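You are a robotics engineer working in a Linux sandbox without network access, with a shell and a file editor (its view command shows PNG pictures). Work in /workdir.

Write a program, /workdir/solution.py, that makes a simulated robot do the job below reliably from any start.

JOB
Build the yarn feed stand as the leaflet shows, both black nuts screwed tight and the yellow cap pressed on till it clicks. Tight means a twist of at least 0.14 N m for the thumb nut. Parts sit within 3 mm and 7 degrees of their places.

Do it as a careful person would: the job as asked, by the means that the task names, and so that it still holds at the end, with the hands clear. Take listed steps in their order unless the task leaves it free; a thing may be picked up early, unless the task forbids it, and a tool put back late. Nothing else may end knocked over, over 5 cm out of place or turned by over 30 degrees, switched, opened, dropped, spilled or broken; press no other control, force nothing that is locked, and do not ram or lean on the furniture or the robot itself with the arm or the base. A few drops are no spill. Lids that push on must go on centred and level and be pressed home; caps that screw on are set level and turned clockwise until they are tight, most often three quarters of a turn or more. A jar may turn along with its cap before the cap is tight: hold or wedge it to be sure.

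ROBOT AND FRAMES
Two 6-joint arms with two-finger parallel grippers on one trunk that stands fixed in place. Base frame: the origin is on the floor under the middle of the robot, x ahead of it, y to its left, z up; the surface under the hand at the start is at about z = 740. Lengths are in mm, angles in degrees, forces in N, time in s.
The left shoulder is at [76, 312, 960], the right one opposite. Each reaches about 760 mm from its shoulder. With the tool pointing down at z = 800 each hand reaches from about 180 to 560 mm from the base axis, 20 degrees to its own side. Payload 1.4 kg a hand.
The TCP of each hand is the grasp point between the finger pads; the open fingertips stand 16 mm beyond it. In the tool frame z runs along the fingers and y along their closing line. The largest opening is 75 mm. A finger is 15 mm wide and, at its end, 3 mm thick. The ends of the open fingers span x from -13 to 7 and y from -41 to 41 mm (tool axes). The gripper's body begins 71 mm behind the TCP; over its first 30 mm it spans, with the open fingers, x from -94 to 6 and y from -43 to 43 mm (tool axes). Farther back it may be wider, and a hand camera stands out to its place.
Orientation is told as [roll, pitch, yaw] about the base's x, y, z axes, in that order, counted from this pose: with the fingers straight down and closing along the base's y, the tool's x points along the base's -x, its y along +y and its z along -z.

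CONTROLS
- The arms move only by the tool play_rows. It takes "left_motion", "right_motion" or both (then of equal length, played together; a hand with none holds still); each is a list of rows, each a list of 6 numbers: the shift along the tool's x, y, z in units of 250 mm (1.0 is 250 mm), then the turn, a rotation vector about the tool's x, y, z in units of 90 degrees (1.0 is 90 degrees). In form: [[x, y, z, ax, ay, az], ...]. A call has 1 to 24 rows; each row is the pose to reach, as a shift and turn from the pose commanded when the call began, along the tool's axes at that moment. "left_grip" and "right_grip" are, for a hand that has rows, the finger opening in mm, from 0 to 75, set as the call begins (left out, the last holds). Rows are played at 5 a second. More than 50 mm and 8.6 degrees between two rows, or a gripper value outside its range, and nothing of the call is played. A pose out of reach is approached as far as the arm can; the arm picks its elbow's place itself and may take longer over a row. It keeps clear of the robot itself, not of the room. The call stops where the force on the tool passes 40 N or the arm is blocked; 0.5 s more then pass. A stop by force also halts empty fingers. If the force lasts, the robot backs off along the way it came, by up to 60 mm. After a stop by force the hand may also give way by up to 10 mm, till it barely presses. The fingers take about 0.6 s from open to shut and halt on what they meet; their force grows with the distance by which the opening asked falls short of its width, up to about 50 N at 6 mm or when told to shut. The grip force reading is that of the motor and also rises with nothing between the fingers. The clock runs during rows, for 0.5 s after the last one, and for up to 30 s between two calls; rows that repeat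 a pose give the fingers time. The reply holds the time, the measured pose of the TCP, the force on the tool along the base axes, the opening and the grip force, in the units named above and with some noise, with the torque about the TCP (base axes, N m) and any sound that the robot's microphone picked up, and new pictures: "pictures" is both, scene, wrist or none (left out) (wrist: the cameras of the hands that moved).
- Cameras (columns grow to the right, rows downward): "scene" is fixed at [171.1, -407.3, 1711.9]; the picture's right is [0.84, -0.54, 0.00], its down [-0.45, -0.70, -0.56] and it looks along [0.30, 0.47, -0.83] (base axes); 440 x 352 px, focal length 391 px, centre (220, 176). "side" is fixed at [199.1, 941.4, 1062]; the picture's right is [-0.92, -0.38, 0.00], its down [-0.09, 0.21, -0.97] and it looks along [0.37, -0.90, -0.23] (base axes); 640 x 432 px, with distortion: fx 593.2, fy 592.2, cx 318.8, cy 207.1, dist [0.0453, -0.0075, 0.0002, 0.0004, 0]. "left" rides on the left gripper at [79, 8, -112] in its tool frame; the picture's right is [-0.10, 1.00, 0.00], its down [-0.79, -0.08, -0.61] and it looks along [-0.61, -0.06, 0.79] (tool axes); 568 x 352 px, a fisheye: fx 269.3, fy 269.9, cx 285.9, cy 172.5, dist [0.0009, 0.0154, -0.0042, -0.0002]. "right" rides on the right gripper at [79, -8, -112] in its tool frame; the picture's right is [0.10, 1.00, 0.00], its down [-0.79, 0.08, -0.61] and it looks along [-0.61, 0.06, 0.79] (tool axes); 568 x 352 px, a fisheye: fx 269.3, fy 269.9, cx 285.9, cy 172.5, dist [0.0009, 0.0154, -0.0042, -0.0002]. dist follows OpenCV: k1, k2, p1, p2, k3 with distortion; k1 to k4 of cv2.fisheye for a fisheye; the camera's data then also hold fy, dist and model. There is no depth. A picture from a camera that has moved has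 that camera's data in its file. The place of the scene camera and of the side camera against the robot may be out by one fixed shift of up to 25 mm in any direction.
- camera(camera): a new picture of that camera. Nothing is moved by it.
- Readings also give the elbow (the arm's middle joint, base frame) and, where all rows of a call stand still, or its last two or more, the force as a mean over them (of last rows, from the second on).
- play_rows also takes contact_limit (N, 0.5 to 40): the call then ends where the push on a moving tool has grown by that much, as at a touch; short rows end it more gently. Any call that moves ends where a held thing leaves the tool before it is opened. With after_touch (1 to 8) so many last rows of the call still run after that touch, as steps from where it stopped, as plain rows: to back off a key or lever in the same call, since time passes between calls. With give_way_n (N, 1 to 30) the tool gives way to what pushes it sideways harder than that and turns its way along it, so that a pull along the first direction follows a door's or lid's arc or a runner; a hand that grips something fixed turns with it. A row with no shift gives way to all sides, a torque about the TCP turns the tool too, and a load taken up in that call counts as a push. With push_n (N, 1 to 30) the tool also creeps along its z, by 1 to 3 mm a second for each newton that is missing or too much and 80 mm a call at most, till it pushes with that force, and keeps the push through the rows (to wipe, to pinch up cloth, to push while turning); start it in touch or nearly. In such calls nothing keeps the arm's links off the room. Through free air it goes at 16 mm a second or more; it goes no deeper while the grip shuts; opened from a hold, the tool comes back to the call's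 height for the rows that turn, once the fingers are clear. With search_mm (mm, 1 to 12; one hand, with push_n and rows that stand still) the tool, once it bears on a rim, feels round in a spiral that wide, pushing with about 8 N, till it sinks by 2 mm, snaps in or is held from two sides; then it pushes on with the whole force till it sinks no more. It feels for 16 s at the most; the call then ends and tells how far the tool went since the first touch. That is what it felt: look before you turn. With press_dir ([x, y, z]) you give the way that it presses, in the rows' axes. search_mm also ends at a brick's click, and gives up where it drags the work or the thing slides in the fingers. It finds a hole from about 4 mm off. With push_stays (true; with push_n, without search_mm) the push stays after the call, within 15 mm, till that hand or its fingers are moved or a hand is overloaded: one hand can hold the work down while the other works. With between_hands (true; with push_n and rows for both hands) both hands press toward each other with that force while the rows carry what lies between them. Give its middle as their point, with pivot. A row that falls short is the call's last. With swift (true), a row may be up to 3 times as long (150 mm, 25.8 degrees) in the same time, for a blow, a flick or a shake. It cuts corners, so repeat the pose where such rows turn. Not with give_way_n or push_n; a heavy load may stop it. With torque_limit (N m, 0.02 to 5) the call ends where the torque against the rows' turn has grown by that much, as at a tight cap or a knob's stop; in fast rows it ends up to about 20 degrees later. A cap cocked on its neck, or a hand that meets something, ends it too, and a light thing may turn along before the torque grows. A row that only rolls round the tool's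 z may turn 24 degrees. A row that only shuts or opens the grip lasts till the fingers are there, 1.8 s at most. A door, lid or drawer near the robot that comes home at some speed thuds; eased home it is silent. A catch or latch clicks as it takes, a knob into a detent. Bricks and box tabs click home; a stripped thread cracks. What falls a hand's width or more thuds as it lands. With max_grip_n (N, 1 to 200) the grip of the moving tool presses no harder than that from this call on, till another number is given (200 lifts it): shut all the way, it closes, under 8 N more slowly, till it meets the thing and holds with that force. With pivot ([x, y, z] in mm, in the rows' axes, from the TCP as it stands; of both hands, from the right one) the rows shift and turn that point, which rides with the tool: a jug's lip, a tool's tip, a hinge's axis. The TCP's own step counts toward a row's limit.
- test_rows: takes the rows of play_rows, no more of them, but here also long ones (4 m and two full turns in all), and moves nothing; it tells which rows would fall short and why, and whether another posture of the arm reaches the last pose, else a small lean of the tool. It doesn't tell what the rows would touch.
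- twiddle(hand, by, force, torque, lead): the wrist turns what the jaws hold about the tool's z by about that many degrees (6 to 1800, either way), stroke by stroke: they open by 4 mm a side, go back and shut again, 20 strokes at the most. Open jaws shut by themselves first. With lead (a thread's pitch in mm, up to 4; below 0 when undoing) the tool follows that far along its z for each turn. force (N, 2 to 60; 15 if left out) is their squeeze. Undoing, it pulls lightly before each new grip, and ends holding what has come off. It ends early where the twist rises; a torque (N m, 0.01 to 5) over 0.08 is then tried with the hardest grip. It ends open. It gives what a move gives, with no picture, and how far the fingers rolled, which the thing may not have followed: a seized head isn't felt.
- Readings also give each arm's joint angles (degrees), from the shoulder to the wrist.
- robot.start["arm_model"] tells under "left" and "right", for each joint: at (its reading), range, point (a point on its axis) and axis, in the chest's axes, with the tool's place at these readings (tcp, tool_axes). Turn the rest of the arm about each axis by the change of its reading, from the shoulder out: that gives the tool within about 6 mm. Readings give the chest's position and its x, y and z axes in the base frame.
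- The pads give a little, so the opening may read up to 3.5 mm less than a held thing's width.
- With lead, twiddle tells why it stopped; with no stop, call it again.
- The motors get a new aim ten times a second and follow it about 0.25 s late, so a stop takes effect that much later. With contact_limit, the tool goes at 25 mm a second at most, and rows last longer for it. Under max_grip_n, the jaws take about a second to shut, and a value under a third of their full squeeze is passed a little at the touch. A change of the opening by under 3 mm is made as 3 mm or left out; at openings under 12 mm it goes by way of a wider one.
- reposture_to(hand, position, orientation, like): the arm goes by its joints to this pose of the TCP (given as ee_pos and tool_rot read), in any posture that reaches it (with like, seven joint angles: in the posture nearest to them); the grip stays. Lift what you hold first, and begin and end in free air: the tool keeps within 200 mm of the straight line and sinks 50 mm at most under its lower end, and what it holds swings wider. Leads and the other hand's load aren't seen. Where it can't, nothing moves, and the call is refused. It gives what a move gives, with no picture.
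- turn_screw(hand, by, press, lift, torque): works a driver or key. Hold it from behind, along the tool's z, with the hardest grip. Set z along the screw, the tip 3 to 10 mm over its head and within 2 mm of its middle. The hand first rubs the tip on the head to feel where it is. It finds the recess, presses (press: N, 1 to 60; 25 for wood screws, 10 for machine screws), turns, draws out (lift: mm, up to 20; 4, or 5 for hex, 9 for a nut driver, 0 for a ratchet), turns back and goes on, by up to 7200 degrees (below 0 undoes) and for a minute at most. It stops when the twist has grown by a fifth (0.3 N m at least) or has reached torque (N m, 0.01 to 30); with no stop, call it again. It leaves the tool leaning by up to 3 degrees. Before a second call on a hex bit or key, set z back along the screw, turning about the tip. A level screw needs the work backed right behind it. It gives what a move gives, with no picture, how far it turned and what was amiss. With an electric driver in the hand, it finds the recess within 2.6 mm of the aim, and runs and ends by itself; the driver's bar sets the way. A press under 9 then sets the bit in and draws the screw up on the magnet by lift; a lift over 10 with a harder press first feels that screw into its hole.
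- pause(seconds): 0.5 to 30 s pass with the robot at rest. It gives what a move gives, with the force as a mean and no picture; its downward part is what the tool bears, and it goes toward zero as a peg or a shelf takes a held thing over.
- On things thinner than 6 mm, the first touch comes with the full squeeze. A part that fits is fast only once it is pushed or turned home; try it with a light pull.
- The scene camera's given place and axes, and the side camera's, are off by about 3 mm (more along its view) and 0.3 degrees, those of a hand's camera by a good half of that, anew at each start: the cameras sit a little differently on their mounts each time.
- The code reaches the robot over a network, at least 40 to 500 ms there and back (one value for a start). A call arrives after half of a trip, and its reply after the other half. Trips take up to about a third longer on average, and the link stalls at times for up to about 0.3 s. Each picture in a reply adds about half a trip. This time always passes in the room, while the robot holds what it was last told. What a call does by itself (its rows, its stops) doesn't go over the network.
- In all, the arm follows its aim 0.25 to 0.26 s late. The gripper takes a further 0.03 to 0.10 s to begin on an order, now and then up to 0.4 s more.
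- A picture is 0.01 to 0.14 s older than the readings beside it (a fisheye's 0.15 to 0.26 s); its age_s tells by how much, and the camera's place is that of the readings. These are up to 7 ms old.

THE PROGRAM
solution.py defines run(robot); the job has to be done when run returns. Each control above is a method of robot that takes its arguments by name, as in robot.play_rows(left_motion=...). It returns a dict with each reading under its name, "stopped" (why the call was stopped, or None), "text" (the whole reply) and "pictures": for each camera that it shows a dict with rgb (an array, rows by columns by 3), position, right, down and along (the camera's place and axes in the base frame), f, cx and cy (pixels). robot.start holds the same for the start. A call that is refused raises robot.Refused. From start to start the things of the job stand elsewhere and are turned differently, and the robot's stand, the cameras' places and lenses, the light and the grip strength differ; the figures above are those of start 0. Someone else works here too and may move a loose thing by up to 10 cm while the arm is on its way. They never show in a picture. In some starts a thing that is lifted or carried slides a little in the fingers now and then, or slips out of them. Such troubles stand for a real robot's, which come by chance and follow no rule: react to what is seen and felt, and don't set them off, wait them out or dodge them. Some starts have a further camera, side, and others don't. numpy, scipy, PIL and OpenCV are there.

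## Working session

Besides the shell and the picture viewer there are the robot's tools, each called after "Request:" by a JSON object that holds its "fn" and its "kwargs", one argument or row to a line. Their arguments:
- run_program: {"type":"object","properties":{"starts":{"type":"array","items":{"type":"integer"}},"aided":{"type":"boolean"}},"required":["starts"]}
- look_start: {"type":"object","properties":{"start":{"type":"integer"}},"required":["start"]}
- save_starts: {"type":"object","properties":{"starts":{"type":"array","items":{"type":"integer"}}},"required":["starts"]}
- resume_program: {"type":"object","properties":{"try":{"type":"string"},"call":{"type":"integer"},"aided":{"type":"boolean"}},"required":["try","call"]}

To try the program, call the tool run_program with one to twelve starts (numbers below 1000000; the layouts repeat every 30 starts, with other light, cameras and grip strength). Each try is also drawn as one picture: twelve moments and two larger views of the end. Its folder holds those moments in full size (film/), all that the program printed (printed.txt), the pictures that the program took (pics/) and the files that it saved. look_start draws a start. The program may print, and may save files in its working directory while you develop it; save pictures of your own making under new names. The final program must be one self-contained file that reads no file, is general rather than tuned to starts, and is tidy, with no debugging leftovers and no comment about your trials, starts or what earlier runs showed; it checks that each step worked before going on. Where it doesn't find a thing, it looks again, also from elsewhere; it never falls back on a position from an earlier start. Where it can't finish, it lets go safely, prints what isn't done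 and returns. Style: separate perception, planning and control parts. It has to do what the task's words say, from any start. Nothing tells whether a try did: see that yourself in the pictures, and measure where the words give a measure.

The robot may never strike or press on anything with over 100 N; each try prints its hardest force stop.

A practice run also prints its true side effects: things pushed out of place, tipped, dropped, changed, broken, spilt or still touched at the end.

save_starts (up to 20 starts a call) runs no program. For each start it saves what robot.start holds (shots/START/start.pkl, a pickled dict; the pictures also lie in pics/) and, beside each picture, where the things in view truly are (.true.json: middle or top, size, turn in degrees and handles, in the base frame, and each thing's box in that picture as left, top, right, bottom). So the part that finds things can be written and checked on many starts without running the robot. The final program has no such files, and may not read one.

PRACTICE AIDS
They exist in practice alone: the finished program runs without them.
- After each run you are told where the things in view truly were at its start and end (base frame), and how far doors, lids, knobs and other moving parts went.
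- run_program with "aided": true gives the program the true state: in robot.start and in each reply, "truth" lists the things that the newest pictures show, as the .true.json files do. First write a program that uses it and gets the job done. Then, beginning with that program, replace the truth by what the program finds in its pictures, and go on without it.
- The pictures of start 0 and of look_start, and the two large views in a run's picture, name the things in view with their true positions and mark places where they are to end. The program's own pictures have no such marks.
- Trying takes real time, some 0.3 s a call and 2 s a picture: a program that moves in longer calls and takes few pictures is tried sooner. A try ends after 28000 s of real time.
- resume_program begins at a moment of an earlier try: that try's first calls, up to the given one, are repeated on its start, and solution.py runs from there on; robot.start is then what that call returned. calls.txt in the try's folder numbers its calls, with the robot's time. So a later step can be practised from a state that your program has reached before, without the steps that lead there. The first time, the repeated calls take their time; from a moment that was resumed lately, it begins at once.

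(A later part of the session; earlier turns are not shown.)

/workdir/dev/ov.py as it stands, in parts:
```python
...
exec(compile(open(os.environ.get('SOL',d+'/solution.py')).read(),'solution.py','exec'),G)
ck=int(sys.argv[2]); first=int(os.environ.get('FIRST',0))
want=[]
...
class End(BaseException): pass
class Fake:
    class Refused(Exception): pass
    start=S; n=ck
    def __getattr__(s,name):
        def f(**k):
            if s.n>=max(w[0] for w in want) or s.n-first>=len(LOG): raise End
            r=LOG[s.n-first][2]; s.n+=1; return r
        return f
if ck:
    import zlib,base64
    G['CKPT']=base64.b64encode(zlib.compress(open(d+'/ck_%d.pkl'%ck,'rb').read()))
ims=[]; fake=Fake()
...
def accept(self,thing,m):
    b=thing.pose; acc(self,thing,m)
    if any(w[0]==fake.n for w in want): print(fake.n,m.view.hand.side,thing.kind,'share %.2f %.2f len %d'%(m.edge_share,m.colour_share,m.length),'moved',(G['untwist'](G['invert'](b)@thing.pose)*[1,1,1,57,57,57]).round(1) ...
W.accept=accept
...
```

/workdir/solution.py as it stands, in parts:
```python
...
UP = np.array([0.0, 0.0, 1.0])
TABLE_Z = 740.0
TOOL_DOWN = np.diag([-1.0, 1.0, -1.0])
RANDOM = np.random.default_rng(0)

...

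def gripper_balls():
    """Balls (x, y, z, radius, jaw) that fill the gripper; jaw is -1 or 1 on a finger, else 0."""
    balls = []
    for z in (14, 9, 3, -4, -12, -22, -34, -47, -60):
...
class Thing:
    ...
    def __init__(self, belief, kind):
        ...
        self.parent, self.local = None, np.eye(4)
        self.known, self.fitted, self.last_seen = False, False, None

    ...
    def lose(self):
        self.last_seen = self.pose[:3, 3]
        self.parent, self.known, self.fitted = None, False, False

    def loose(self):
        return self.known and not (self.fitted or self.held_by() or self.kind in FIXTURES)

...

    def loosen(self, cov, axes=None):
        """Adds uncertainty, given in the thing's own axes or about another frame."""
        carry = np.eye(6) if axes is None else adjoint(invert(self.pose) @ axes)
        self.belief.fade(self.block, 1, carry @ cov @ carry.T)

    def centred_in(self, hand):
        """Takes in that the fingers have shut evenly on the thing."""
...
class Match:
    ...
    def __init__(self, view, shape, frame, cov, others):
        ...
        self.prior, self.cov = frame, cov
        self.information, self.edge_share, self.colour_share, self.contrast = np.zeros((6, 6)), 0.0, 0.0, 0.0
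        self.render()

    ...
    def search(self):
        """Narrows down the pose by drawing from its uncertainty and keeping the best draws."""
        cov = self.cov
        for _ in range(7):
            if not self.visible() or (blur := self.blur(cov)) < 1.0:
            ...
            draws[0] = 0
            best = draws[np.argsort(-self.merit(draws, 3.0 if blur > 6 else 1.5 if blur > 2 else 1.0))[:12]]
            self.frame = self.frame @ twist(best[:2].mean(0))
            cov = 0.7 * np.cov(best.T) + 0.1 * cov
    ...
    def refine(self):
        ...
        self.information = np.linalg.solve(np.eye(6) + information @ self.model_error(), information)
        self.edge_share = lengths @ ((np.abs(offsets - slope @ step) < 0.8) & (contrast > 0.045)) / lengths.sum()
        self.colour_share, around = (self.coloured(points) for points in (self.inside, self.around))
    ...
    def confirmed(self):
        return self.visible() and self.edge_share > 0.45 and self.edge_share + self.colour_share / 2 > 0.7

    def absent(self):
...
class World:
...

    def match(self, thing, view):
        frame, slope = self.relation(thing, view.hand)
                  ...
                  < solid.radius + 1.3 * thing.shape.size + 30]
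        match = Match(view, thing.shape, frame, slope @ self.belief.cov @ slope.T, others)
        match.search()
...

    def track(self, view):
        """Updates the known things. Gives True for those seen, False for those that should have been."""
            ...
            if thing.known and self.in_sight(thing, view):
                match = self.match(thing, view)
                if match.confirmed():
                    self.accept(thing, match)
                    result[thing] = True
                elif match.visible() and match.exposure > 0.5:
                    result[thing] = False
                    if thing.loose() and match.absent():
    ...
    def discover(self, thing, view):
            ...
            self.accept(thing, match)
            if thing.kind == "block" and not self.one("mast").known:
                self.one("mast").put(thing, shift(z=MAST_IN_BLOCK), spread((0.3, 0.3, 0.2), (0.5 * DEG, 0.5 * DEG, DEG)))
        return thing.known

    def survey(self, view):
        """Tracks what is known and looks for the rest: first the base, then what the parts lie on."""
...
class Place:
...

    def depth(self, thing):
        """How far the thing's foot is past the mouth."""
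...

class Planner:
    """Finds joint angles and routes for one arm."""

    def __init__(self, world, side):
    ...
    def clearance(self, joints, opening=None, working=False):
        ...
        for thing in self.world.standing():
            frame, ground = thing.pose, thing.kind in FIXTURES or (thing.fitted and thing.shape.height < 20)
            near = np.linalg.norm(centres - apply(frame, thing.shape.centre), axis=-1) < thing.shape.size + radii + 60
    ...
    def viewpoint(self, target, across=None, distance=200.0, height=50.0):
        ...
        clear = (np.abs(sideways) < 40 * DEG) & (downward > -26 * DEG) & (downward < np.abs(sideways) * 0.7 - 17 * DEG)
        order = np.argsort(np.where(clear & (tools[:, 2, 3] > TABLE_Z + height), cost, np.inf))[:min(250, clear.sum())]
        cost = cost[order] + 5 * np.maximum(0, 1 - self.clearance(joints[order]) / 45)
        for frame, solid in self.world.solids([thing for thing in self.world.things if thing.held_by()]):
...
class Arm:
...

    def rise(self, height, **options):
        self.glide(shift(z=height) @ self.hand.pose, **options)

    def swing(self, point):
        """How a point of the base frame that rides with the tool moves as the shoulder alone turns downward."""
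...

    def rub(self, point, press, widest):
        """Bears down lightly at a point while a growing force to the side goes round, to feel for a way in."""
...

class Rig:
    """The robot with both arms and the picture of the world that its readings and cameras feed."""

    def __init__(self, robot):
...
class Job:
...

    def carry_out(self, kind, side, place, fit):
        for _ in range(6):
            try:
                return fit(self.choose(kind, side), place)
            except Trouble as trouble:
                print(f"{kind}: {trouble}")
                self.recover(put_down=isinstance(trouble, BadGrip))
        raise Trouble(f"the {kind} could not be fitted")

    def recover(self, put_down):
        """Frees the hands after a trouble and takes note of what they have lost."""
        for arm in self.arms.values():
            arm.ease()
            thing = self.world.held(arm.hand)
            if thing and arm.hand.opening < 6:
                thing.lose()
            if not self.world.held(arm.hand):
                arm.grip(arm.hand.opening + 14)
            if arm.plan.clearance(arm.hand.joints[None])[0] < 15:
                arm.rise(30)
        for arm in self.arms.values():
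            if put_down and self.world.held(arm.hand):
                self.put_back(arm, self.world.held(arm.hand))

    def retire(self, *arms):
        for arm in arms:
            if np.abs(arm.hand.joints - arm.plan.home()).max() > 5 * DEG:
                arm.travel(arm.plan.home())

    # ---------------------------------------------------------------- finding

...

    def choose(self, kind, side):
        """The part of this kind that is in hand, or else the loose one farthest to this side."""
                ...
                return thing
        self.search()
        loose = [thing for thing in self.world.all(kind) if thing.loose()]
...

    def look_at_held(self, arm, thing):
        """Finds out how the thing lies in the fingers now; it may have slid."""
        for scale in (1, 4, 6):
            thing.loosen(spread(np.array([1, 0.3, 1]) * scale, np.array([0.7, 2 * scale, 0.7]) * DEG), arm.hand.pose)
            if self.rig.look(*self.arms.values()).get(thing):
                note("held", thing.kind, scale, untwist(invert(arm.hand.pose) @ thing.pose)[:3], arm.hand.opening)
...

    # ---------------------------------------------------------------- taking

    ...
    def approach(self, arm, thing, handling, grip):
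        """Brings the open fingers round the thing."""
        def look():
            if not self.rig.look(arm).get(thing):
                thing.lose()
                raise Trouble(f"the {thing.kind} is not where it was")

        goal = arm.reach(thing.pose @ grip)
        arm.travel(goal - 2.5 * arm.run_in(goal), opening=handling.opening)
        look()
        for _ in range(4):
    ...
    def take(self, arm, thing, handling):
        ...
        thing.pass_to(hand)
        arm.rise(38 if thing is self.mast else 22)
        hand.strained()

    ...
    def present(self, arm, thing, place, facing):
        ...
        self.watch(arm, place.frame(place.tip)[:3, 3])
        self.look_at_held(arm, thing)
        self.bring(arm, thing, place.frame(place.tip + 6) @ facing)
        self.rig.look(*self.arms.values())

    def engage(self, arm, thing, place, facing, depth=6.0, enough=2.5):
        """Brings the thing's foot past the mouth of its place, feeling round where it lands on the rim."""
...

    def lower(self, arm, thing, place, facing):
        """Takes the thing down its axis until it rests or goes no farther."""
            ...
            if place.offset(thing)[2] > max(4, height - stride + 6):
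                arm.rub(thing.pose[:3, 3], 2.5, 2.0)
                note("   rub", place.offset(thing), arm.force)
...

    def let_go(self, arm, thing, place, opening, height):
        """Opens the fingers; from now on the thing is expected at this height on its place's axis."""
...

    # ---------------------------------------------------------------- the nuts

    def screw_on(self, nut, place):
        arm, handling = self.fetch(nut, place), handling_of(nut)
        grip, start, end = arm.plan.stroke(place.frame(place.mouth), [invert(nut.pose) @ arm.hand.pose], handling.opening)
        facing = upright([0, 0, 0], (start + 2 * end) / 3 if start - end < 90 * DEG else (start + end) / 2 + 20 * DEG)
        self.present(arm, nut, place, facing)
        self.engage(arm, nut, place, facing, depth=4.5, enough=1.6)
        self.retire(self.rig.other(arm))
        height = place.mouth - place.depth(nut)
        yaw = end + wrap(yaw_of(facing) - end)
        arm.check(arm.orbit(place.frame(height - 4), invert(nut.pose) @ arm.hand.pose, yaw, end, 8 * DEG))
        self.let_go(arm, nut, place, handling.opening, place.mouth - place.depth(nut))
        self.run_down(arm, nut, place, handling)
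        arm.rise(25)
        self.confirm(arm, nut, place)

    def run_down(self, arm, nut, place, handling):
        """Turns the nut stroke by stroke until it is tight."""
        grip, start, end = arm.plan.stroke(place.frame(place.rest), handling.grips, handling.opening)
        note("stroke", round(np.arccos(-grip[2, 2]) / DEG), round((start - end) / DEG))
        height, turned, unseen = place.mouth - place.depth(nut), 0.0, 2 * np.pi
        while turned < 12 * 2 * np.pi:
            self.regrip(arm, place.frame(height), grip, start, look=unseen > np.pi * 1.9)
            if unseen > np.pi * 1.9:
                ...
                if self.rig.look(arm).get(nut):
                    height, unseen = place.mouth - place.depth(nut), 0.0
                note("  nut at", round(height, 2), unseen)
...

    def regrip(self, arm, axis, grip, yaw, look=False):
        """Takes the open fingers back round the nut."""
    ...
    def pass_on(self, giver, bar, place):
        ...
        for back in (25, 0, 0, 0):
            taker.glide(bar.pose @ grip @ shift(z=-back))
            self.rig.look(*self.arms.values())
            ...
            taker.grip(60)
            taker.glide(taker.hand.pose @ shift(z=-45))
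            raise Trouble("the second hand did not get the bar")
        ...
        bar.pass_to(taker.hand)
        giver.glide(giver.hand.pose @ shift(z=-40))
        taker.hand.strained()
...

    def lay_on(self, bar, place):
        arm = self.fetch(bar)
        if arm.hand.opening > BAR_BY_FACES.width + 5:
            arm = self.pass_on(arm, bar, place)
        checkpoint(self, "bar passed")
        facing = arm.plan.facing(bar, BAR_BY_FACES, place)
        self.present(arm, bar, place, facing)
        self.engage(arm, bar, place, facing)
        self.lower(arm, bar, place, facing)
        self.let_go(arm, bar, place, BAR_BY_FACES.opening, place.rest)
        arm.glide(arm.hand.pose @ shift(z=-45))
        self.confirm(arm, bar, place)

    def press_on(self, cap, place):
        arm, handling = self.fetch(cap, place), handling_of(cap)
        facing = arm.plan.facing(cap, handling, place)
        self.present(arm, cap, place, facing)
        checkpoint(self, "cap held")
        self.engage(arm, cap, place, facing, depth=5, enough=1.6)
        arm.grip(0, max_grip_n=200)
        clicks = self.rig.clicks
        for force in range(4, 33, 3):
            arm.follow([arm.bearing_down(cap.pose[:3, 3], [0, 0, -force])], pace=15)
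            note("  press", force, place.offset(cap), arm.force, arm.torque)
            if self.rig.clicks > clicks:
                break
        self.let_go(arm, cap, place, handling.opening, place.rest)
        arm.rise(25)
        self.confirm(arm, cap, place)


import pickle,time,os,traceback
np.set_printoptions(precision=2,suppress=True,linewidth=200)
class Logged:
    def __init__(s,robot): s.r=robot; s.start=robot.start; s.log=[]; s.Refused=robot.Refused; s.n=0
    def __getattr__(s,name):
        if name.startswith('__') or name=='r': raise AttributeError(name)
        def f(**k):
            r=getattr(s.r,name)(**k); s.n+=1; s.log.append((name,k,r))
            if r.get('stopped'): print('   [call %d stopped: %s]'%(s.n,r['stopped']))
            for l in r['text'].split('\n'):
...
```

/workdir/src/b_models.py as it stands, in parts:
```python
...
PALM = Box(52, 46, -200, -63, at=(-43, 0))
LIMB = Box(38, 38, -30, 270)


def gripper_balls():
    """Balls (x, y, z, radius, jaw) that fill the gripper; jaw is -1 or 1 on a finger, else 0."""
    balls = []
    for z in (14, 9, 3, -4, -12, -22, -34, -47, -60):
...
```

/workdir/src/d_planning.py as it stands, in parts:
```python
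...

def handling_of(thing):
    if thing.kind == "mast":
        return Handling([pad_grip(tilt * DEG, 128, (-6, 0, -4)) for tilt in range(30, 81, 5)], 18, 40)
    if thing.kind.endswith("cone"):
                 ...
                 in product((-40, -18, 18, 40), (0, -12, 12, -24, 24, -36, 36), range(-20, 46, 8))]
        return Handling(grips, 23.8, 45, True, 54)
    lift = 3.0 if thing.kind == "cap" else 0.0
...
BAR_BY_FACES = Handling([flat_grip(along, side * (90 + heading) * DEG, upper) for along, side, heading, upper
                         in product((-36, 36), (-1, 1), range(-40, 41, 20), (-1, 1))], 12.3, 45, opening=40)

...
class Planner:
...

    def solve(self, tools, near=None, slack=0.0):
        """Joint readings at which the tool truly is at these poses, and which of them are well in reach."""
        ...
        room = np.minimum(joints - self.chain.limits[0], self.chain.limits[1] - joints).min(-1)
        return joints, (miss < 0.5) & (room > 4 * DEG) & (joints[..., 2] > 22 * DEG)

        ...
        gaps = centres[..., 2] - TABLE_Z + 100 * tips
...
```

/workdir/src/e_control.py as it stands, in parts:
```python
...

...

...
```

View /workdir/tmp/m.png

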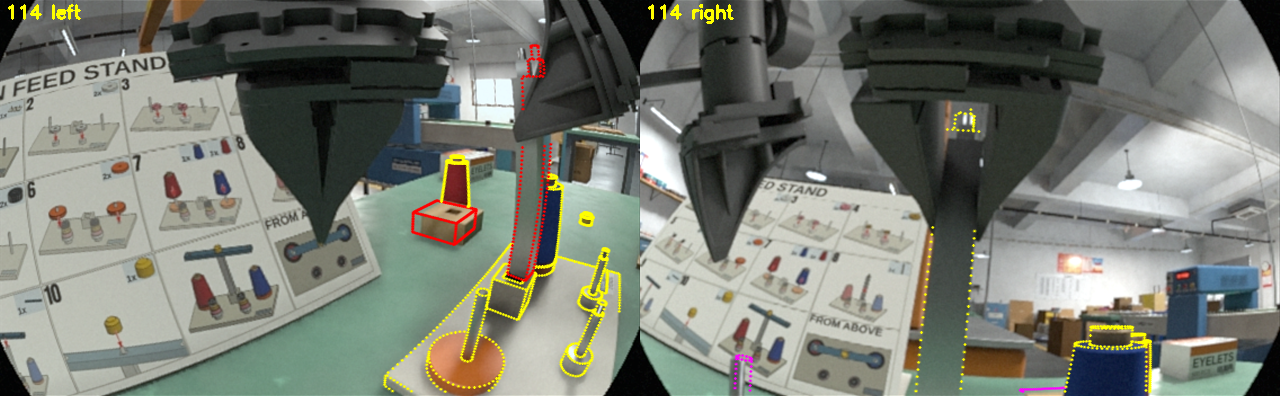

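```bash
cd /workdir && cp -r src tmp/src_v2 && python3 - <<'EOF'
import re
def sub(f,a,b,n=1):
    s=open('src/'+f).read(); assert s.count(a)>=1,(f,a); assert n!=1 or s.count(a)==1,(f,a,s.count(a)); open('src/'+f,'w').write(s.replace(a,b))
# ---------------- control
f='e_control.py'
sub(f,'''            reply = self.rig.robot.play_rows(**options)
            self.command, self.aim = tools[-1], part[-1]
            self.rig.read(reply, self)
            if reply["stopped"]:
                break
        return reply
''','''            reply = self.rig.robot.play_rows(**options)
            self.command, self.aim = tools[-1], part[-1]
            self.rig.read(reply)
            if not reply["stopped"] and "out of reach" in reply["text"]:
                self.regain()
                raise Trouble(f"the {self.side} arm fell short of a pose")
            if reply["stopped"]:
                break
        return reply

    def regain(self):
        """After a row has fallen short the command is unknown; a light stop sets it to the measured pose."""
        for way in ([0.3, 0, 1], [1, 0, 0.3], [0, 1, 0.3], [0, -1, 0.3]):
            row = np.r_[15 * np.array(way) @ self.hand.pose[:3, :3], 0, 0, 0] / self.ROW_UNITS
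            rows = {self.side + "_motion": [row.tolist(), [0.0] * 6] * 2}
            reply = self.rig.robot.play_rows(contact_limit=0.5, **rows)
            self.rig.read(reply)
            if reply["stopped"]:
                return
''')
sub(f,'''    def read(self, reply, stopped=False):
        tool = read_tool(reply, self.side)
        joints = self.chain.solve(tool, np.radians(reply[self.side + "_joint angles"])[Chain.JOINTS])[0]
        if stopped:''','''    def read(self, reply):
        tool = read_tool(reply, self.side)
        joints = self.chain.solve(tool, np.radians(reply[self.side + "_joint angles"])[Chain.JOINTS])[0]
        if reply["stopped"]:''')
sub(f,'''    def read(self, reply, mover=None):
        for arm in self.arms.values():
            arm.read(reply, stopped=arm is mover and bool(reply["stopped"]))
        self.reply = reply
        self.clicks += "click" in reply["text"]
''','''    def read(self, reply):
        for arm in self.arms.values():
            arm.read(reply)
        self.clicks += any(sound in reply.get("heard", "") for sound in ("click", "snap"))
''')
sub(f,'''        if learn:
            self.lead += 0.4 * np.clip(goal - self.hand.joints, -DEG, DEG)
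''','''        if learn and np.abs(goal - self.hand.joints).max() < 1.5 * DEG:
            change = self.lead + 0.3 * (goal - self.hand.joints) - self.senses * self.LAG
            self.lead = self.senses * self.LAG + np.clip(change, -0.6 * DEG, 0.6 * DEG)
''')
sub(f,'''        joints, reached = self.plan.solve(tool, slack=-np.clip(self.lead, -0.45 * DEG, 0.45 * DEG))
''','''        joints, reached = self.plan.solve(tool, slack=-np.clip(self.lead, -0.45 * DEG, 0.45 * DEG), reserve=0.4)
''')
# ---------------- planning
f='d_planning.py'
sub(f,'''    def solve(self, tools, near=None, slack=0.0):''','''    def solve(self, tools, near=None, slack=0.0, reserve=1.0):''')
sub(f,'''(room > 4 * DEG) & (joints[..., 2] > 22 * DEG)''','''(room > reserve * 6 * DEG) & (joints[..., 2] > reserve * 22 * DEG)''')
sub(f,'''        gaps = centres[..., 2] - TABLE_Z + 100 * tips
''','''        gaps = np.minimum(centres[..., 2] - TABLE_Z + 100 * tips, TRUNK.distance(centres))
        if not working:
            gaps = np.minimum(gaps, BACKDROP.distance(centres))
''')
sub(f,'''handling_of(thing):
    if thing.kind == "mast":
        return Handling([pad_grip(tilt * DEG, 128, (-6, 0, -4)) for tilt in range(30, 81, 5)], 18, 40)''','''handling_of(thing):
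    if thing.kind == "mast":
        return Handling([pad_grip(tilt * DEG, 128, (-6, 0, -4)) for tilt in range(30, 81, 5)], 18, 60)''')
sub(f,"return Handling(grips, 23.8, 45, True, 54)","return Handling(grips, 23.8, 60, True, 54)")
sub(f,"12.3, 45, opening=40)","12.3, 60, opening=40)")
f='b_models.py'
sub(f,'''LIMB = Box(38, 38, -30, 270)
''','''LIMB = Box(38, 38, -30, 270)

# Where the hands do not go (base frame): the robot's own trunk, and the back of the table with the leaflet.
TRUNK = Box(150, 480, TABLE_Z, 1030)
BACKDROP = Solid([(x + 0.4 * z, y, TABLE_Z + z) for x in (720, 1200) for y in (-700, 700) for z in (0, 320)])
''')
EOF
python3 - <<'EOF'
import pickle
S,L=pickle.load(open('/workdir/runs/017_start7/log.pkl','rb'))
print({k:v for k,v in L[235][2].items() if k not in('text','pictures') and not k.startswith(('left_','right_'))})
import sys; sys.path.insert(0,'/workdir/tmp'); import truth
for t in truth.things(7):
    if t['name'] in('square mast','guide bar','mast cap','feed stand base','thumb nut'): print(t)
EOF
```

```text
{'stopped': None, 'time_s': 566.4, "right joints allow a turn about the tool's z of": [120.0, -120.0], 'chest position': [-0.1, -0.2, 960.1], 'chest axes': [[1.0, 0.0, 0.0002], [0.0, 1.0, 0.0], [-0.0002, 0.0, 1.0]], 'heard': 'snap'}
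{'name': 'feed stand base', 'centre': [492.0, 30.0, 779.0], 'size': [260.0, 150.0, 79.0], 'yaw': -92.0, 'tilt': 0, 'foot_top_z': [740.0, 819.0], 'box': [110, 122, 273, 223]}
{'name': 'square mast', 'centre': [675.0, -147.0, 837.0], 'size': [18.0, 18.0, 183.0], 'yaw': -69.0, 'tilt': 0, 'foot_top_z': [746.0, 929.0], 'box': [101, 255, 147, 324]}
{'name': 'guide bar', 'centre': [604.0, 401.0, 747.0], 'size': [210.0, 24.0, 13.0], 'yaw': -102.0, 'tilt': 0, 'foot_top_z': [740.0, 753.0], 'box': [352, 194, 453, 221]}
{'name': 'thumb nut', 'centre': [453.0, 294.0, 754.0], 'size': [26.0, 26.0, 12.0], 'yaw': -63.0, 'tilt': 0, 'foot_top_z': [748.0, 760.0], 'box': [349, 129, 369, 147]}
{'name': 'thumb nut', 'centre': [431.0, -251.0, 754.0], 'size': [26.0, 26.0, 12.0], 'yaw': -79.0, 'tilt': 0, 'foot_top_z': [748.0, 760.0], 'box': [49, 149, 63, 164]}
{'name': 'mast cap', 'centre': [532.0, -261.0, 748.0], 'size': [22.0, 22.0, 17.0], 'yaw': -109.0, 'tilt': 0, 'foot_top_z': [740.0, 757.0], 'box': [71, 190, 83, 202]}
```

```bash
cd /workdir && cat > dev/ed.py <<'EOF'
def sub(f,a,b,n=1):
    import glob
    f=glob.glob('/workdir/src/'+f+'*')[0]
    s=open(f).read(); assert s.count(a)>=1,(f,a); assert n!=1 or s.count(a)==1,(f,a,s.count(a)); open(f,'w').write(s.replace(a,b))
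def cut(f,a,b,new):
    """replace from the start of a up to (not including) b"""
    import glob
    f=glob.glob('/workdir/src/'+f+'*')[0]
    s=open(f).read(); assert s.count(a)==1,(f,a,s.count(a)); i=s.index(a); j=s.index(b,i+1) if b else len(s); open(f,'w').write(s[:i]+new+s[j:])
EOF
python3 - <<'EOF'
import sys; sys.path.insert(0,'dev')
from ed import *
sub('d','''        if not working:
            gaps = np.minimum(gaps, BACKDROP.distance(centres))
''','')
cut('b','# Where the hands do not go','\n\ndef gripper_balls','''TRUNK = Box(150, 480, TABLE_Z, 1030)  # in the base frame
''')
sub('d','''        order = np.argsort(np.where(clear & (tools[:, 2, 3] > TABLE_Z + height), cost, np.inf))[:min(250, clear.sum())]
''','''        clear &= (tools[:, 2, 3] > TABLE_Z + height) & (tools[:, 0, 3] < LEAFLET_X)
        order = np.argsort(np.where(clear, cost, np.inf))[:min(250, clear.sum())]
''')
sub('a','TABLE_Z = 740.0\n','TABLE_Z = 740.0\nLEAFLET_X = 660.0  # the leaflet stands beyond this line\n')
# perception
sub('c','''    def centred_in(self, hand):''','''    def play(self):
        """How far the thing may shift unnoticed, as a covariance in its own axes."""
        turns = bool(self.shape.period)
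        if self.held_by():
            carry = adjoint(invert(self.pose) @ self.parent.pose)
            return carry @ spread((4, 0.3, 4), np.radians([1, 7, 1])) @ carry.T
        if self.parent:
            return spread((0.7, 0.7, 6), np.radians([2, 2, 2 * turns]))
        return spread((8, 8, 0.2), (0, 0, 7 * DEG * turns))

    def centred_in(self, hand):''')
sub('c','''    def loosen(self, cov, axes=None):
        """Adds uncertainty, given in the thing's own axes or about another frame."""
        carry = np.eye(6) if axes is None else adjoint(invert(self.pose) @ axes)
        self.belief.fade(self.block, 1, carry @ cov @ carry.T)
''','''    def loosen(self, cov):
        self.belief.fade(self.block, 1, cov)
''')
sub('c','''        self.information, self.edge_share, self.colour_share, self.contrast = np.zeros((6, 6)), 0.0, 0.0, 0.0
''','''        self.edge_share = self.colour_share = self.contrast = self.surprise = 0.0
''')
sub('c','''        cov = self.cov
        for _ in range(7):''','''        cov, precision = self.cov, np.linalg.inv(self.cov + spread(0.3, 0.2 * DEG))
        for _ in range(7):''')
sub('c','''            best = draws[np.argsort(-self.merit(draws, 3.0 if blur > 6 else 1.5 if blur > 2 else 1.0))[:12]]
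''','''            away = draws + untwist(invert(self.prior) @ self.frame)
            merit = self.merit(draws, 3.0 if blur > 6 else 1.5 if blur > 2 else 1.0)
            best = draws[np.argsort(0.006 * (away @ precision * away).sum(1) - merit)[:12]]
''')
sub('c','''        self.edge_share = lengths @''','''        away = untwist(invert(self.prior) @ self.frame) + self.measured[1]
        self.surprise = away @ np.linalg.solve(np.eye(6) + self.information @ self.cov, self.information @ away)
        self.edge_share = lengths @''')
sub('c','''        return self.visible() and self.edge_share > 0.45 and self.edge_share + self.colour_share / 2 > 0.7
''','''        return (self.visible() and self.surprise < 40 and self.edge_share > 0.45
                and self.edge_share + self.colour_share / 2 > 0.75)

    def doubtful(self):
        return self.length > 90 and self.exposure > 0.3 and (self.edge_share < 0.72 or self.surprise > 25)
''')
sub('c','''    def match(self, thing, view):''','''    def match(self, thing, view, play=0.0):''')
sub('c','''slope @ self.belief.cov @ slope.T, others)''','''slope @ self.belief.cov @ slope.T + play, others)''')
sub('c','''                match = self.match(thing, view)
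                if match.confirmed():
                    self.accept(thing, match)
                    result[thing] = True''','''                match = self.match(thing, view)
                if match.doubtful():
                    match = self.rematch(thing, match)
                if match.confirmed():
                    self.accept(thing, match)
                    result[thing] = True''')
sub('c','''    def track(self, view):''','''    def rematch(self, thing, match):
        """Tries whether the thing fits clearly better if it has shifted."""
        play = thing.play()
        wider = self.match(thing, match.view, play)
        if wider.confirmed() and wider.edge_share > max(0.7, match.edge_share + 0.15 * (match.surprise < 40)):
            thing.loosen(play)
            return wider
        return match

    def track(self, view):''')
sub('f','''            thing.loosen(spread(np.array([1, 0.3, 1]) * scale, np.array([0.7, 2 * scale, 0.7]) * DEG), arm.hand.pose)
''','''            thing.loosen(thing.play() * (scale / 4) ** 2)
''')
EOF
cat > dev/harness.py <<'EOF'
import pickle,time,os,traceback,io,zlib,base64
np.set_printoptions(precision=2,suppress=True,linewidth=200)
CUR=[None]; RIG=[None]; TRACE={}; _NF=[]
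def note(*w):
    if not _NF: _NF.append(open('notes.txt','w'))
    print('[%d %.0f]'%(CUR[0].n,CUR[0].t),*w,file=_NF[0],flush=True)
class Logged:
    def __init__(s,robot): s.r=robot; s.start=robot.start; s.log=[]; s.Refused=robot.Refused; s.n=0; s.t=0; s.first=0
    def __getattr__(s,name):
        if name.startswith('__') or name=='r': raise AttributeError(name)
        def f(**k):
            r=getattr(s.r,name)(**k); s.n=getattr(s.r,'at',None) if REPLAY else s.n+1; s.log.append((name,k,r)); s.t=r.get('time_s',s.t)
            RANDOM.bit_generator.state=np.random.default_rng(s.n).bit_generator.state
            if r.get('stopped'): note('STOPPED',r['stopped'][:70])
            if r.get('heard'): note('HEARD',r['heard'])
            for l in r['text'].split('\n'):
                if 'out of reach' in l: note('SHORT',l)
            return r
        return f
    def save(s): pickle.dump((s.start,s.log),open('log.pkl','wb')); open('first.txt','w').write(str(s.first))
REPLAY=False
def run(robot):
    robot=Logged(robot); CUR[0]=robot
    try: experiment(robot)
    except Exception: print(traceback.format_exc()[-600:]); note('CRASH',traceback.format_exc())
    if not REPLAY: robot.save()
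_read=Rig.read
def _rd(self,reply): _read(self,reply); RIG[0]=self
Rig.read=_rd
_lose=Thing.lose
def _ls(self): note('LOST',self.kind,self.pose[:3,3].round()); _lose(self)
Thing.lose=_ls
_disc=World.discover
def _dc(self,thing,view,*a,**k):
    r=_disc(self,thing,view,*a,**k)
    if r and CUR[0].n>12: note('FOUND',thing.kind,thing.pose[:3,3].round())
    return r
World.discover=_dc
_rem=World.rematch
def _rm(self,thing,match):
    r=_rem(self,thing,match)
    if r is not match: note('shifted',match.view.hand.side,thing.kind,(untwist(invert(r.prior)@r.frame)*[1,1,1,57,57,57]).round(1),'%.2f %.0f -> %.2f %.0f'%(match.edge_share,match.surprise,r.edge_share,r.surprise))
    return r
World.rematch=_rm
class _Pk(pickle.Pickler):
    def persistent_id(s,o):
        if isinstance(o,type) and globals().get(o.__name__) is o: return ('c',o.__name__)
        if isinstance(o,Logged): return ('r',0)
        if isinstance(o,Shape): return ('s',[k for k,v in SHAPES.items() if v is o][0])
class _Un(pickle.Unpickler):
    def persistent_load(s,p): return globals()[p[1]] if p[0]=='c' else CUR[0] if p[0]=='r' else SHAPES[p[1]]
def checkpoint(job,name=''):
    if not REPLAY: _Pk(open('ck_%d.pkl'%CUR[0].n,'wb')).dump((CUR[0].n,job,RANDOM.bit_generator.state))
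    note('checkpoint',name)
CKPT=None
def restore():
    n,job,RANDOM.bit_generator.state=_Un(io.BytesIO(zlib.decompress(base64.b64decode(CKPT)))).load(); CUR[0].n=CUR[0].first=n; return job
EOF
cat > dev/exp12.py <<'EOF'
STEPS=range(15)
def experiment(robot):
    if CKPT: j=restore()
    else:
        j=Job(robot); j.survey(); j.steps=[j.steps[i] for i in STEPS]
    while j.steps:
        kind,side,place,fit=j.steps[0]
        checkpoint(j,kind+' '+side)
        for k in range(3):
            try:
                fit(j.choose(kind,side),place); break
            except Trouble as t:
                print('[%d]'%robot.n,kind,str(t)[:60]); note('TROUBLE',kind,t)
                if k==2: return
                j.recover(put_down=isinstance(t,BadGrip))
        j.steps.pop(0)
    j.retire(*j.arms.values()); note('DONE')
EOF
python3 - <<'EOF'
s=open('/workdir/dev/ov.py').read()
a=s.index("ck=int(sys.argv[2])"); b=s.index("want=[]")
s=s[:a]+"ck=int(sys.argv[2]); first=int(open(d+'/first.txt').read()) if os.path.exists(d+'/first.txt') else 0; G['REPLAY']=True\n"+s[b:]
a=s.index("class Fake"); b=s.index("if ck:")
s=s[:a]+'''class Fake:
    class Refused(Exception): pass
    start=S; n=at=max(ck,first)
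    def __getattr__(s,name):
        def f(**k):
            while k.get('pictures') and s.n-first<len(LOG) and not LOG[s.n-first][1].get('pictures'): s.n+=1
            if s.n>=max(w[0] for w in want) or s.n-first>=len(LOG): raise End
            if k.get('pictures') or not LOG[s.n-first][1].get('pictures'): s.n+=1
            s.at=s.n; return LOG[s.n-first-1][2]
        return f
'''+s[b:]
s=s.replace("'share %.2f %.2f len %d'%(m.edge_share,m.colour_share,m.length)","'share %.2f %.2f len %d sur %.0f'%(m.edge_share,m.colour_share,m.length,getattr(m,'surprise',0))")
open('/workdir/dev/ov.py','w').write(s)
EOF
sed -i 's/^STEPS=.*/STEPS=range(8,15)/' dev/exp12.py; python3 dev/build.py harness.py exp12.py
for r in 5 6 7; do SOL=/workdir/solution.py PRE='
ST=[]
_a=World.accept
def ac(self,t,m): ST.append((t.kind,m.edge_share,m.surprise,m.length)); _a(self,t,m)
World.accept=ac' POST='
s=np.array([x[2] for x in ST]); print(len(s),np.percentile(s,[50,75,90,97,99,100]))' python3 dev/ov.py 017_start$r 0 140 | tail -3; grep -E "shifted|LOST|FOUND|confirm|held" /tmp/rp/notes.txt; done
```

```text
[34] cone seat the cone seat is not where it was
[139] guide bar the guide bar is not where it was
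493 [ 1.82  4.11  7.93 13.27 18.31 31.79]
[21 48] held cone seat 1 [ 4.47 -0.04 17.11] 52.8
[31 69] confirm True [-0.37 -0.58  0.73] 1.3
[34 77] LOST cone seat [ 569. -199.  740.]
[34 77] FOUND cone seat [ 499. -186.  740.]
[34 77] LOST cone seat [ 499. -186.  740.]
[40 85] shifted right red cone [ 3.8 -0.5  0.1 -0.  -0.  -0. ] 0.68 4 -> 1.00 1
[40 85] FOUND cone seat [ 500. -186.  740.]
[53 115] shifted left red cone [-1.5 -6.3 -0.2  0.   0.  -0. ] 0.57 24 -> 0.79 1
[53 115] held cone seat 1 [ 2.97  0.04 17.4 ] 52.6
[63 135] confirm True [ 0.46 -0.46  0.21] 1.1
[75 166] held red cone 1 [40.67  0.16 47.22] 43.4
[85 186] confirm True [-0.07  0.51 -0.11] 0.4
[99 222] held blue cone 1 [38.06 -0.31 49.71] 43.1
[109 242] confirm True [-0.25 -0.17  1.46] 0.7
[124 281] shifted left block [-11.2   0.9   0.1  -0.   -0.    1.5] 0.50 1 -> 0.97 3
[124 281] held mast 1 [92.01 -0.26 77.34] 17.6
[126 286] shifted right blue cone [-0.9 -0.1 -1.2 -0.3 -0.8 -0. ] 0.51 3 -> 0.87 1
[133 298] shifted left base [ 2.   0.1 -1.1  0.1  0.1 -0. ] 0.64 2 -> 0.80 5
[133 298] confirm True [-0.18 -0.34  0.6 ] 0.2
[139 313] LOST guide bar [552. 366. 740.]
KeyError: 'left'

98 [ 2.19  4.98  9.34 17.32 19.76 33.71]
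[12 29] shifted left blue cone [ 0.3  0.2  1.9  0.2 -0.1 -0. ] 0.68 9 -> 0.94 9
[24 60] shifted left blue cone [-6. -1. -0. -0. -0.  0.] 0.63 6 -> 0.81 1
[24 60] LOST cone seat [567. 212. 739.]
[34 82] FOUND cone seat [565. 121. 753.]
KeyError: 'right'

280 [ 2.13  3.82  6.51 13.27 21.13 36.39]
[14 31] shifted left blue cone [ 3.6 -0.6 -0.1 -0.  -0.   0. ] 0.51 2 -> 0.88 3
[17 37] shifted left blue cone [ 5.9  2.  -0.  -0.   0.  -0. ] 0.44 2 -> 0.76 4
[22 50] shifted left blue cone [-9.8  0.7  0.6  0.  -0.   0. ] 0.58 5 -> 0.82 2
[22 50] held cone seat 1 [ 7.36  0.14 16.43] 52.4
[32 70] confirm True [-0.04 -0.19  0.34] 0.3
[44 100] held cone seat 1 [ 4.28  0.09 17.67] 52.8
[54 119] confirm True [ 0.46  0.04 -0.12] 0.3
[65 145] STOPPED stopped in row 5 (right hand): the held thing left the tool; the comma
[65 145] TROUBLE red cone the right arm was stopped: stopped in row 5 (right hand): the held thing left the tool; the commanded pose is now the measured one
[68 148] LOST red cone [ 657. -329.  915.]
[71 153] FOUND red cone [ 647. -327.  740.]
[84 182] LOST red cone [ 647. -327.  740.]
```

```bash
cd /workdir && python3 - <<'EOF'
import sys; sys.path.insert(0,'dev')
from ed import *
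# ---- perception: place instead of fitted, the mast's own search, doubt
sub('c','self.known, self.fitted, self.last_seen = False, False, None','self.known, self.place, self.last_seen = False, None, None')
sub('c','self.parent, self.known, self.fitted = None, False, False','self.parent, self.known, self.place = None, False, None')
sub('c','not (self.fitted or self.held_by()','not (self.place or self.held_by()')
sub('d','(thing.fitted and thing.shape.height < 20)','(bool(thing.place) and thing.shape.height < 20)')
sub('c','''    def centred_in(self, hand):''','''    def doubt(self, other):
        """By how much the place of the thing's foot is uncertain, seen from another thing."""
        slope = (adjoint(invert(self.pose)) @ (self.slope() - other.slope()))[:3]
        return np.sqrt(np.linalg.eigvalsh(slope @ self.belief.cov @ slope.T).max())

    def centred_in(self, hand):''')
cut('c','''            if thing.kind == "block" and not self.one("mast").known:''','''        return thing.known

    def survey''','')
cut('c','    def survey(self, view):',None,'''    def discover_mast(self, view):
        """The mast has no colour to go by, so it is looked for in its block and in the socket."""
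        mast = self.one("mast")
        for kind, foot in (("block", (0, 0, MAST_IN_BLOCK)), ("base", (*SOCKET, PLATE_TOP + 1))):
            if self.one(kind).known:
                mast.put(self.one(kind), shift(*foot), spread(0.3, DEG))
                if mast.last_seen is None:
                    return
                match = self.match(mast, view)
                if match.confirmed() and match.length > 150 and match.edge_share > 0.75:
                    return self.accept(mast, match)
        mast.known = False

    def survey(self, view):
        """Tracks what is known and looks for the rest: first the base, then what the parts lie on."""
        seen = self.track(view)
        for kind in KIT:
            first = {"base": [], "strip": self.all("base")}.get(kind, self.all("base") + self.all("strip"))
            for thing in self.all(kind):
                if not thing.known and all(other.known for other in first):
                    if not self.discover(thing, view):
                        break
                    seen[thing] = True
        if not self.one("mast").known:
            self.discover_mast(view)
        return seen
''')
# ---- control
cut('e','    def rise(self','    def swing','''    def steer(self, tool, **options):
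        """Glides to a pose and then makes up for what the joints have trailed."""
        self.glide(tool, **options)
        for _ in range(2):
            if np.linalg.norm((tool - self.hand.pose)[:3, 3]) > 3:
                joints, goal = self.hand.joints, self.plan.solve(tool, self.hand.joints, self.hand.slack)[0]
                aims = np.array([self.aim + goal - joints, self.leading(joints, goal)])
                self.follow([np.where(goal > joints, aims.max(0), aims.min(0))], pace=10)

    def rise(self, height):
        self.steer(shift(z=height) @ self.hand.pose, pace=7.0)

    def back_off(self, length):
        self.glide(self.hand.pose @ shift(z=-length))

''')
cut('e','    def rub(self','\n\nclass Rig','''    def rub(self, point, towards, press, widest):
        """Bears down lightly at a point while a growing force to the side goes round, to feel for a way in."""
        turns = np.arange(21) * 2 * np.pi / 7 + RANDOM.uniform(0, 2 * np.pi)
        sizes = np.linspace(0.4, 1, len(turns)) * widest
        forces = np.c_[sizes * np.cos(turns), sizes * np.sin(turns), np.full(len(turns), -press)]
        joints = self.hand.joints
        centring = self.plan.solve(shift(*(towards - point)[:2]) @ self.hand.pose, joints, self.hand.slack)[0] - joints
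        aims = list(self.bearing_down(point, np.vstack([forces, [[0, 0, -press]], [[0, 0, -0.5]] * 2])) + centring)
        self.check(self.play(list(self.plan.steps([self.aim, aims[0]], 60, 12 * DEG))[:-1] + aims, swift=True))
''')
# ---- job
cut('f','    def carry_out(self','    def retire(','''    def carry_out(self, kind, side, place, fit):
        last = None
        for _ in range(8):
            try:
                if last:
                    self.recover(put_down=isinstance(last, BadGrip))
                return fit(self.choose(kind, side, place), place)
            except Trouble as trouble:
                print(f"{kind}: {trouble}")
                last = trouble
        raise Trouble(f"the {kind} could not be fitted")

    def recover(self, put_down):
        """Frees the hands after a trouble and takes note of what they have lost."""
        for arm in self.arms.values():
            arm.ease()
            thing = self.world.held(arm.hand)
            if thing and arm.hand.opening < 6:
                thing.lose()
            cramped = arm.plan.clearance(arm.hand.joints[None])[0] < 15
            if cramped and self.world.held(arm.hand):
                arm.rise(30)
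            elif cramped:
                arm.grip(arm.hand.opening + 16)
                arm.back_off(45)
        for arm in self.arms.values():
            if put_down and self.world.held(arm.hand):
                self.put_back(arm, self.world.held(arm.hand))

''')
cut('f','    def choose(self','        self.search()','''    def choose(self, kind, side, place):
        """The part of this kind that is in hand or at the place, or else the loose one farthest to this side."""
        for thing in self.world.all(kind):
            if thing.held_by() or thing.place is place:
                return thing
''')
cut('f','    def look_at_held(self','    # ---------------------------------------------------------------- taking','''    def look_at_held(self, arm, thing, carrier=None):
        """Finds out how the thing lies in the fingers now, and against what it is to go on; it may have slid."""
        seen = False
        for attempt, share in enumerate((0.1, 0.1, 1.0, 2.0)):
            if attempt:
                self.watch(arm, thing.pose[:3, 3])
            thing.loosen(thing.play() * share)
            seen = self.rig.look(*self.arms.values()).get(thing)
            note("held", thing.kind, seen, untwist(invert(arm.hand.pose) @ thing.pose)[:3], arm.hand.opening, round(thing.doubt(carrier or arm.hand), 2))
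            if seen and (not carrier or thing.doubt(carrier) < 1.2):
                return
        if not seen:
            raise BadGrip(f"the {thing.kind} is not to be made out in the fingers")

''')
cut('f','''        def look():
            if not self.rig.look(arm).get(thing):''','''        goal = arm.reach(thing.pose @ grip)''','''        def look():
            before = thing.pose
            if not self.rig.look(arm).get(thing) and thing.known:
                thing.lose()
            if not thing.known or np.linalg.norm((thing.pose - before)[:3, 3]) > 25:
                raise Trouble(f"the {thing.kind} is not where it was")

''')
sub('f','''        arm.rise(38 if thing is self.mast else 22)
''','''        for height in (14, 24) if thing is self.mast else (20,):
            arm.rise(height)
''')
sub('f','''        self.look_at_held(arm, thing)
        self.bring(arm, thing, place.frame(place.tip + 6) @ facing)
        self.rig.look(*self.arms.values())
''','''        self.look_at_held(arm, thing)
        self.bring(arm, thing, place.frame(place.tip + 6) @ facing)
        self.look_at_held(arm, thing, place.carrier)
''')
cut('f','    def engage(self','    def lower(','''    def engage(self, arm, thing, place, facing, depth=6.0, enough=3.0):
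        """Brings the thing's foot past the tip of its place, feeling round where it lands on the rim."""
        def entered(what):
            past = place.tip - place.height(thing)
            if 0.3 * enough < past < enough + 2:
                arm.hand.strained()
                self.rig.look(*self.arms.values())
            note("  ", what, place.offset(thing)[:2], round(past, 1), round(place.tip - place.height(thing), 1), arm.force)
            return place.tip - place.height(thing) > enough

        for attempt in range(1, 13):
            self.bring(arm, thing, place.frame(place.tip - depth) @ facing, learn=False)
            if entered("land"):
                return
            for widest in (2.0, 2.6):
                arm.rub(thing.pose[:3, 3], place.frame(0)[:3, 3], 1.5, widest)
                if entered("rub"):
                    return
            self.bring(arm, thing, place.frame(place.tip + 6) @ facing)
            if attempt % 2 == 0:
                self.watch(arm, place.frame(place.tip)[:3, 3])
            self.look_at_held(arm, thing, place.carrier)
        raise BadGrip(f"the {thing.kind} does not go on")

''')
sub('f','arm.rub(thing.pose[:3, 3], 2.5, 2.0)','arm.rub(thing.pose[:3, 3], place.frame(0)[:3, 3], 2.5, 2.0)')
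cut('f','    def let_go(self','    # ---------------------------------------------------------------- the nuts','''    def lodge(self, thing, place, height):
        """From now on the thing belongs to its place, and is expected at this height on its axis."""
        yaw = yaw_of(invert(place.frame(0)) @ thing.pose) if thing.kind == "guide bar" else 0.0
        thing.put(place.carrier, upright([*place.at, height], wrap(yaw, np.pi)),
                  spread((0.5, 0.5, 1.0), (DEG, DEG, DEG * bool(thing.shape.period))))
        thing.place = place

    def let_go(self, arm, opening):
        arm.ease()
        arm.grip(opening)
        arm.hand.strained()

    def confirm(self, arm, thing, place):
        """Makes sure by sight that the thing sits in its place."""
        for _ in range(4):
            seen = self.rig.look(*self.arms.values()).get(thing)
            note("confirm", seen, place.offset(thing), round(lean_of(thing.pose) / DEG, 1))
            if seen and np.linalg.norm(place.offset(thing)) < 3 and lean_of(thing.pose) < 7 * DEG:
                return
            target = apply(thing.pose, thing.shape.centre)
            self.retire(self.rig.other(arm))
            arm.travel(arm.plan.viewpoint(target), opening=0)
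            self.watch(arm, target)
        thing.lose()
        raise Trouble(f"the {thing.kind} does not sit on the {place.name}")

    def nearest_arm(self, thing):
        return self.arms["left" if thing.pose[1, 3] > 0 else "right"]

    def drop_on(self, thing, place):
        """Fits a part that slides home by its own weight."""
        arm, handling = self.nearest_arm(thing), handling_of(thing)
        if thing.place is not place:
            arm = self.fetch(thing, place)
            facing = arm.plan.facing(thing, handling, place)
            self.present(arm, thing, place, facing)
            self.engage(arm, thing, place, facing)
            self.lower(arm, thing, place, facing)
            self.lodge(thing, place, place.rest)
            self.let_go(arm, handling.opening)
            arm.back_off(30)
        self.confirm(arm, thing, place)

''')
cut('f','    def screw_on(self','    def run_down(','''    def screw_on(self, nut, place):
        arm, handling = self.nearest_arm(nut), handling_of(nut)
        if nut.place is not place:
            arm = self.fetch(nut, place)
            self.start_thread(arm, nut, place, handling)
        self.run_down(arm, nut, place, handling)
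        arm.back_off(30)
        self.confirm(arm, nut, place)

    def start_thread(self, arm, nut, place, handling):
        grip, start, end = arm.plan.stroke(place.frame(place.mouth), [invert(nut.pose) @ arm.hand.pose], handling.opening)
        facing = upright([0, 0, 0], (start + 2 * end) / 3 if start - end < 90 * DEG else (start + end) / 2 + 20 * DEG)
        self.present(arm, nut, place, facing)
        self.engage(arm, nut, place, facing, depth=4.5, enough=1.5)
        self.retire(self.rig.other(arm))
        height, grip = place.height(nut), invert(nut.pose) @ arm.hand.pose
        self.lodge(nut, place, height)
        arm.check(arm.orbit(place.frame(height - 4), grip, end + wrap(yaw_of(facing) - end), end, 8 * DEG))
        self.let_go(arm, handling.opening)

''')
sub('f','height, turned, unseen = place.mouth - place.depth(nut), 0.0, 2 * np.pi','height, turned, unseen = place.height(nut), 0.0, 2 * np.pi')
sub('f','height, unseen = place.mouth - place.depth(nut), 0.0','height, unseen = place.height(nut), 0.0')
sub('f','self.regrip(arm, place.frame(height), grip, start, look=unseen > np.pi * 1.9)','self.regrip(arm, place.frame(height), grip, start)')
sub('f','def regrip(self, arm, axis, grip, yaw, look=False):','def regrip(self, arm, axis, grip, yaw):')
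cut('d','    def depth(self, thing):','\n\nclass Planner','''    def height(self, thing):
        return self.rest + self.offset(thing)[2]
''')
sub('f','''            taker.glide(bar.pose @ grip @ shift(z=-back))''','''            taker.steer(bar.pose @ grip @ shift(z=-back))''')
sub('f','''            taker.glide(taker.hand.pose @ shift(z=-45))''','''            taker.back_off(45)''')
sub('f','''        giver.glide(giver.hand.pose @ shift(z=-40))''','''        giver.back_off(40)''')
cut('f','    def lay_on(self',None,'''    def lay_on(self, bar, place):
        arm = self.nearest_arm(bar)
        if bar.place is not place:
            arm = self.fetch(bar)
            if arm.hand.opening > BAR_BY_FACES.width + 5:
                arm = self.pass_on(arm, bar, place)
            facing = arm.plan.facing(bar, BAR_BY_FACES, place)
            self.present(arm, bar, place, facing)
            checkpoint(self, "bar presented")
            self.engage(arm, bar, place, facing)
            self.find_tenon(arm, bar, place, facing)
            self.lower(arm, bar, place, facing)
            self.lodge(bar, place, place.rest)
            self.let_go(arm, BAR_BY_FACES.opening)
            arm.back_off(45)
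        self.confirm(arm, bar, place)

    def find_tenon(self, arm, bar, place, facing):
        """With the pin through the bar's hole, feels round until the hole drops over the tenon."""
        for attempt in range(12):
            arm.glide(place.frame(place.mouth - 4) @ facing @ invert(bar.pose) @ arm.hand.pose, pace=4)
            note("   tenon", place.offset(bar)[:2], round(place.mouth - place.height(bar), 1), arm.force)
            if place.height(bar) > place.mouth - 3:
                arm.rub(bar.pose[:3, 3], place.frame(0)[:3, 3], 1.5, (2.0, 2.6, 3.2)[attempt % 3])
                note("   rub", place.offset(bar)[:2], round(place.mouth - place.height(bar), 1), arm.force)
            if place.height(bar) < place.mouth - 3:
                return
            if attempt % 3 == 2:
                self.look_at_held(arm, bar)
        raise Trouble("the bar does not go over the tenon")

    def press_on(self, cap, place):
        arm, handling = self.fetch(cap, place), handling_of(cap)
        facing = arm.plan.facing(cap, handling, place)
        self.present(arm, cap, place, facing)
        checkpoint(self, "cap held")
        self.engage(arm, cap, place, facing)
        arm.grip(0, max_grip_n=200)
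        clicks, point = self.rig.clicks, cap.pose[:3, 3]
        self.lodge(cap, place, place.rest)
        for force in range(4, 33, 2):
            stopped = arm.play(arm.plan.steps([arm.aim, arm.bearing_down(point, [0, 0, -force])], 8, 3 * DEG))["stopped"]
            note("  press", force, arm.force, arm.torque)
            if self.rig.clicks > clicks or stopped:
                break
        self.let_go(arm, handling.opening)
        arm.back_off(30)
        self.confirm(arm, cap, place)
''')
EOF
sed -i 's/fit(j.choose(kind,side),place)/fit(j.choose(kind,side,place),place)/; s/^STEPS=.*/STEPS=[6,7,12,13,14]/' dev/exp12.py; python3 dev/build.py harness.py exp12.py; python3 -m pyflakes solution.py 2>&1 | head; grep -n "depth(" src/*.py
```

```text
python3.13: No module named pyflakes
```

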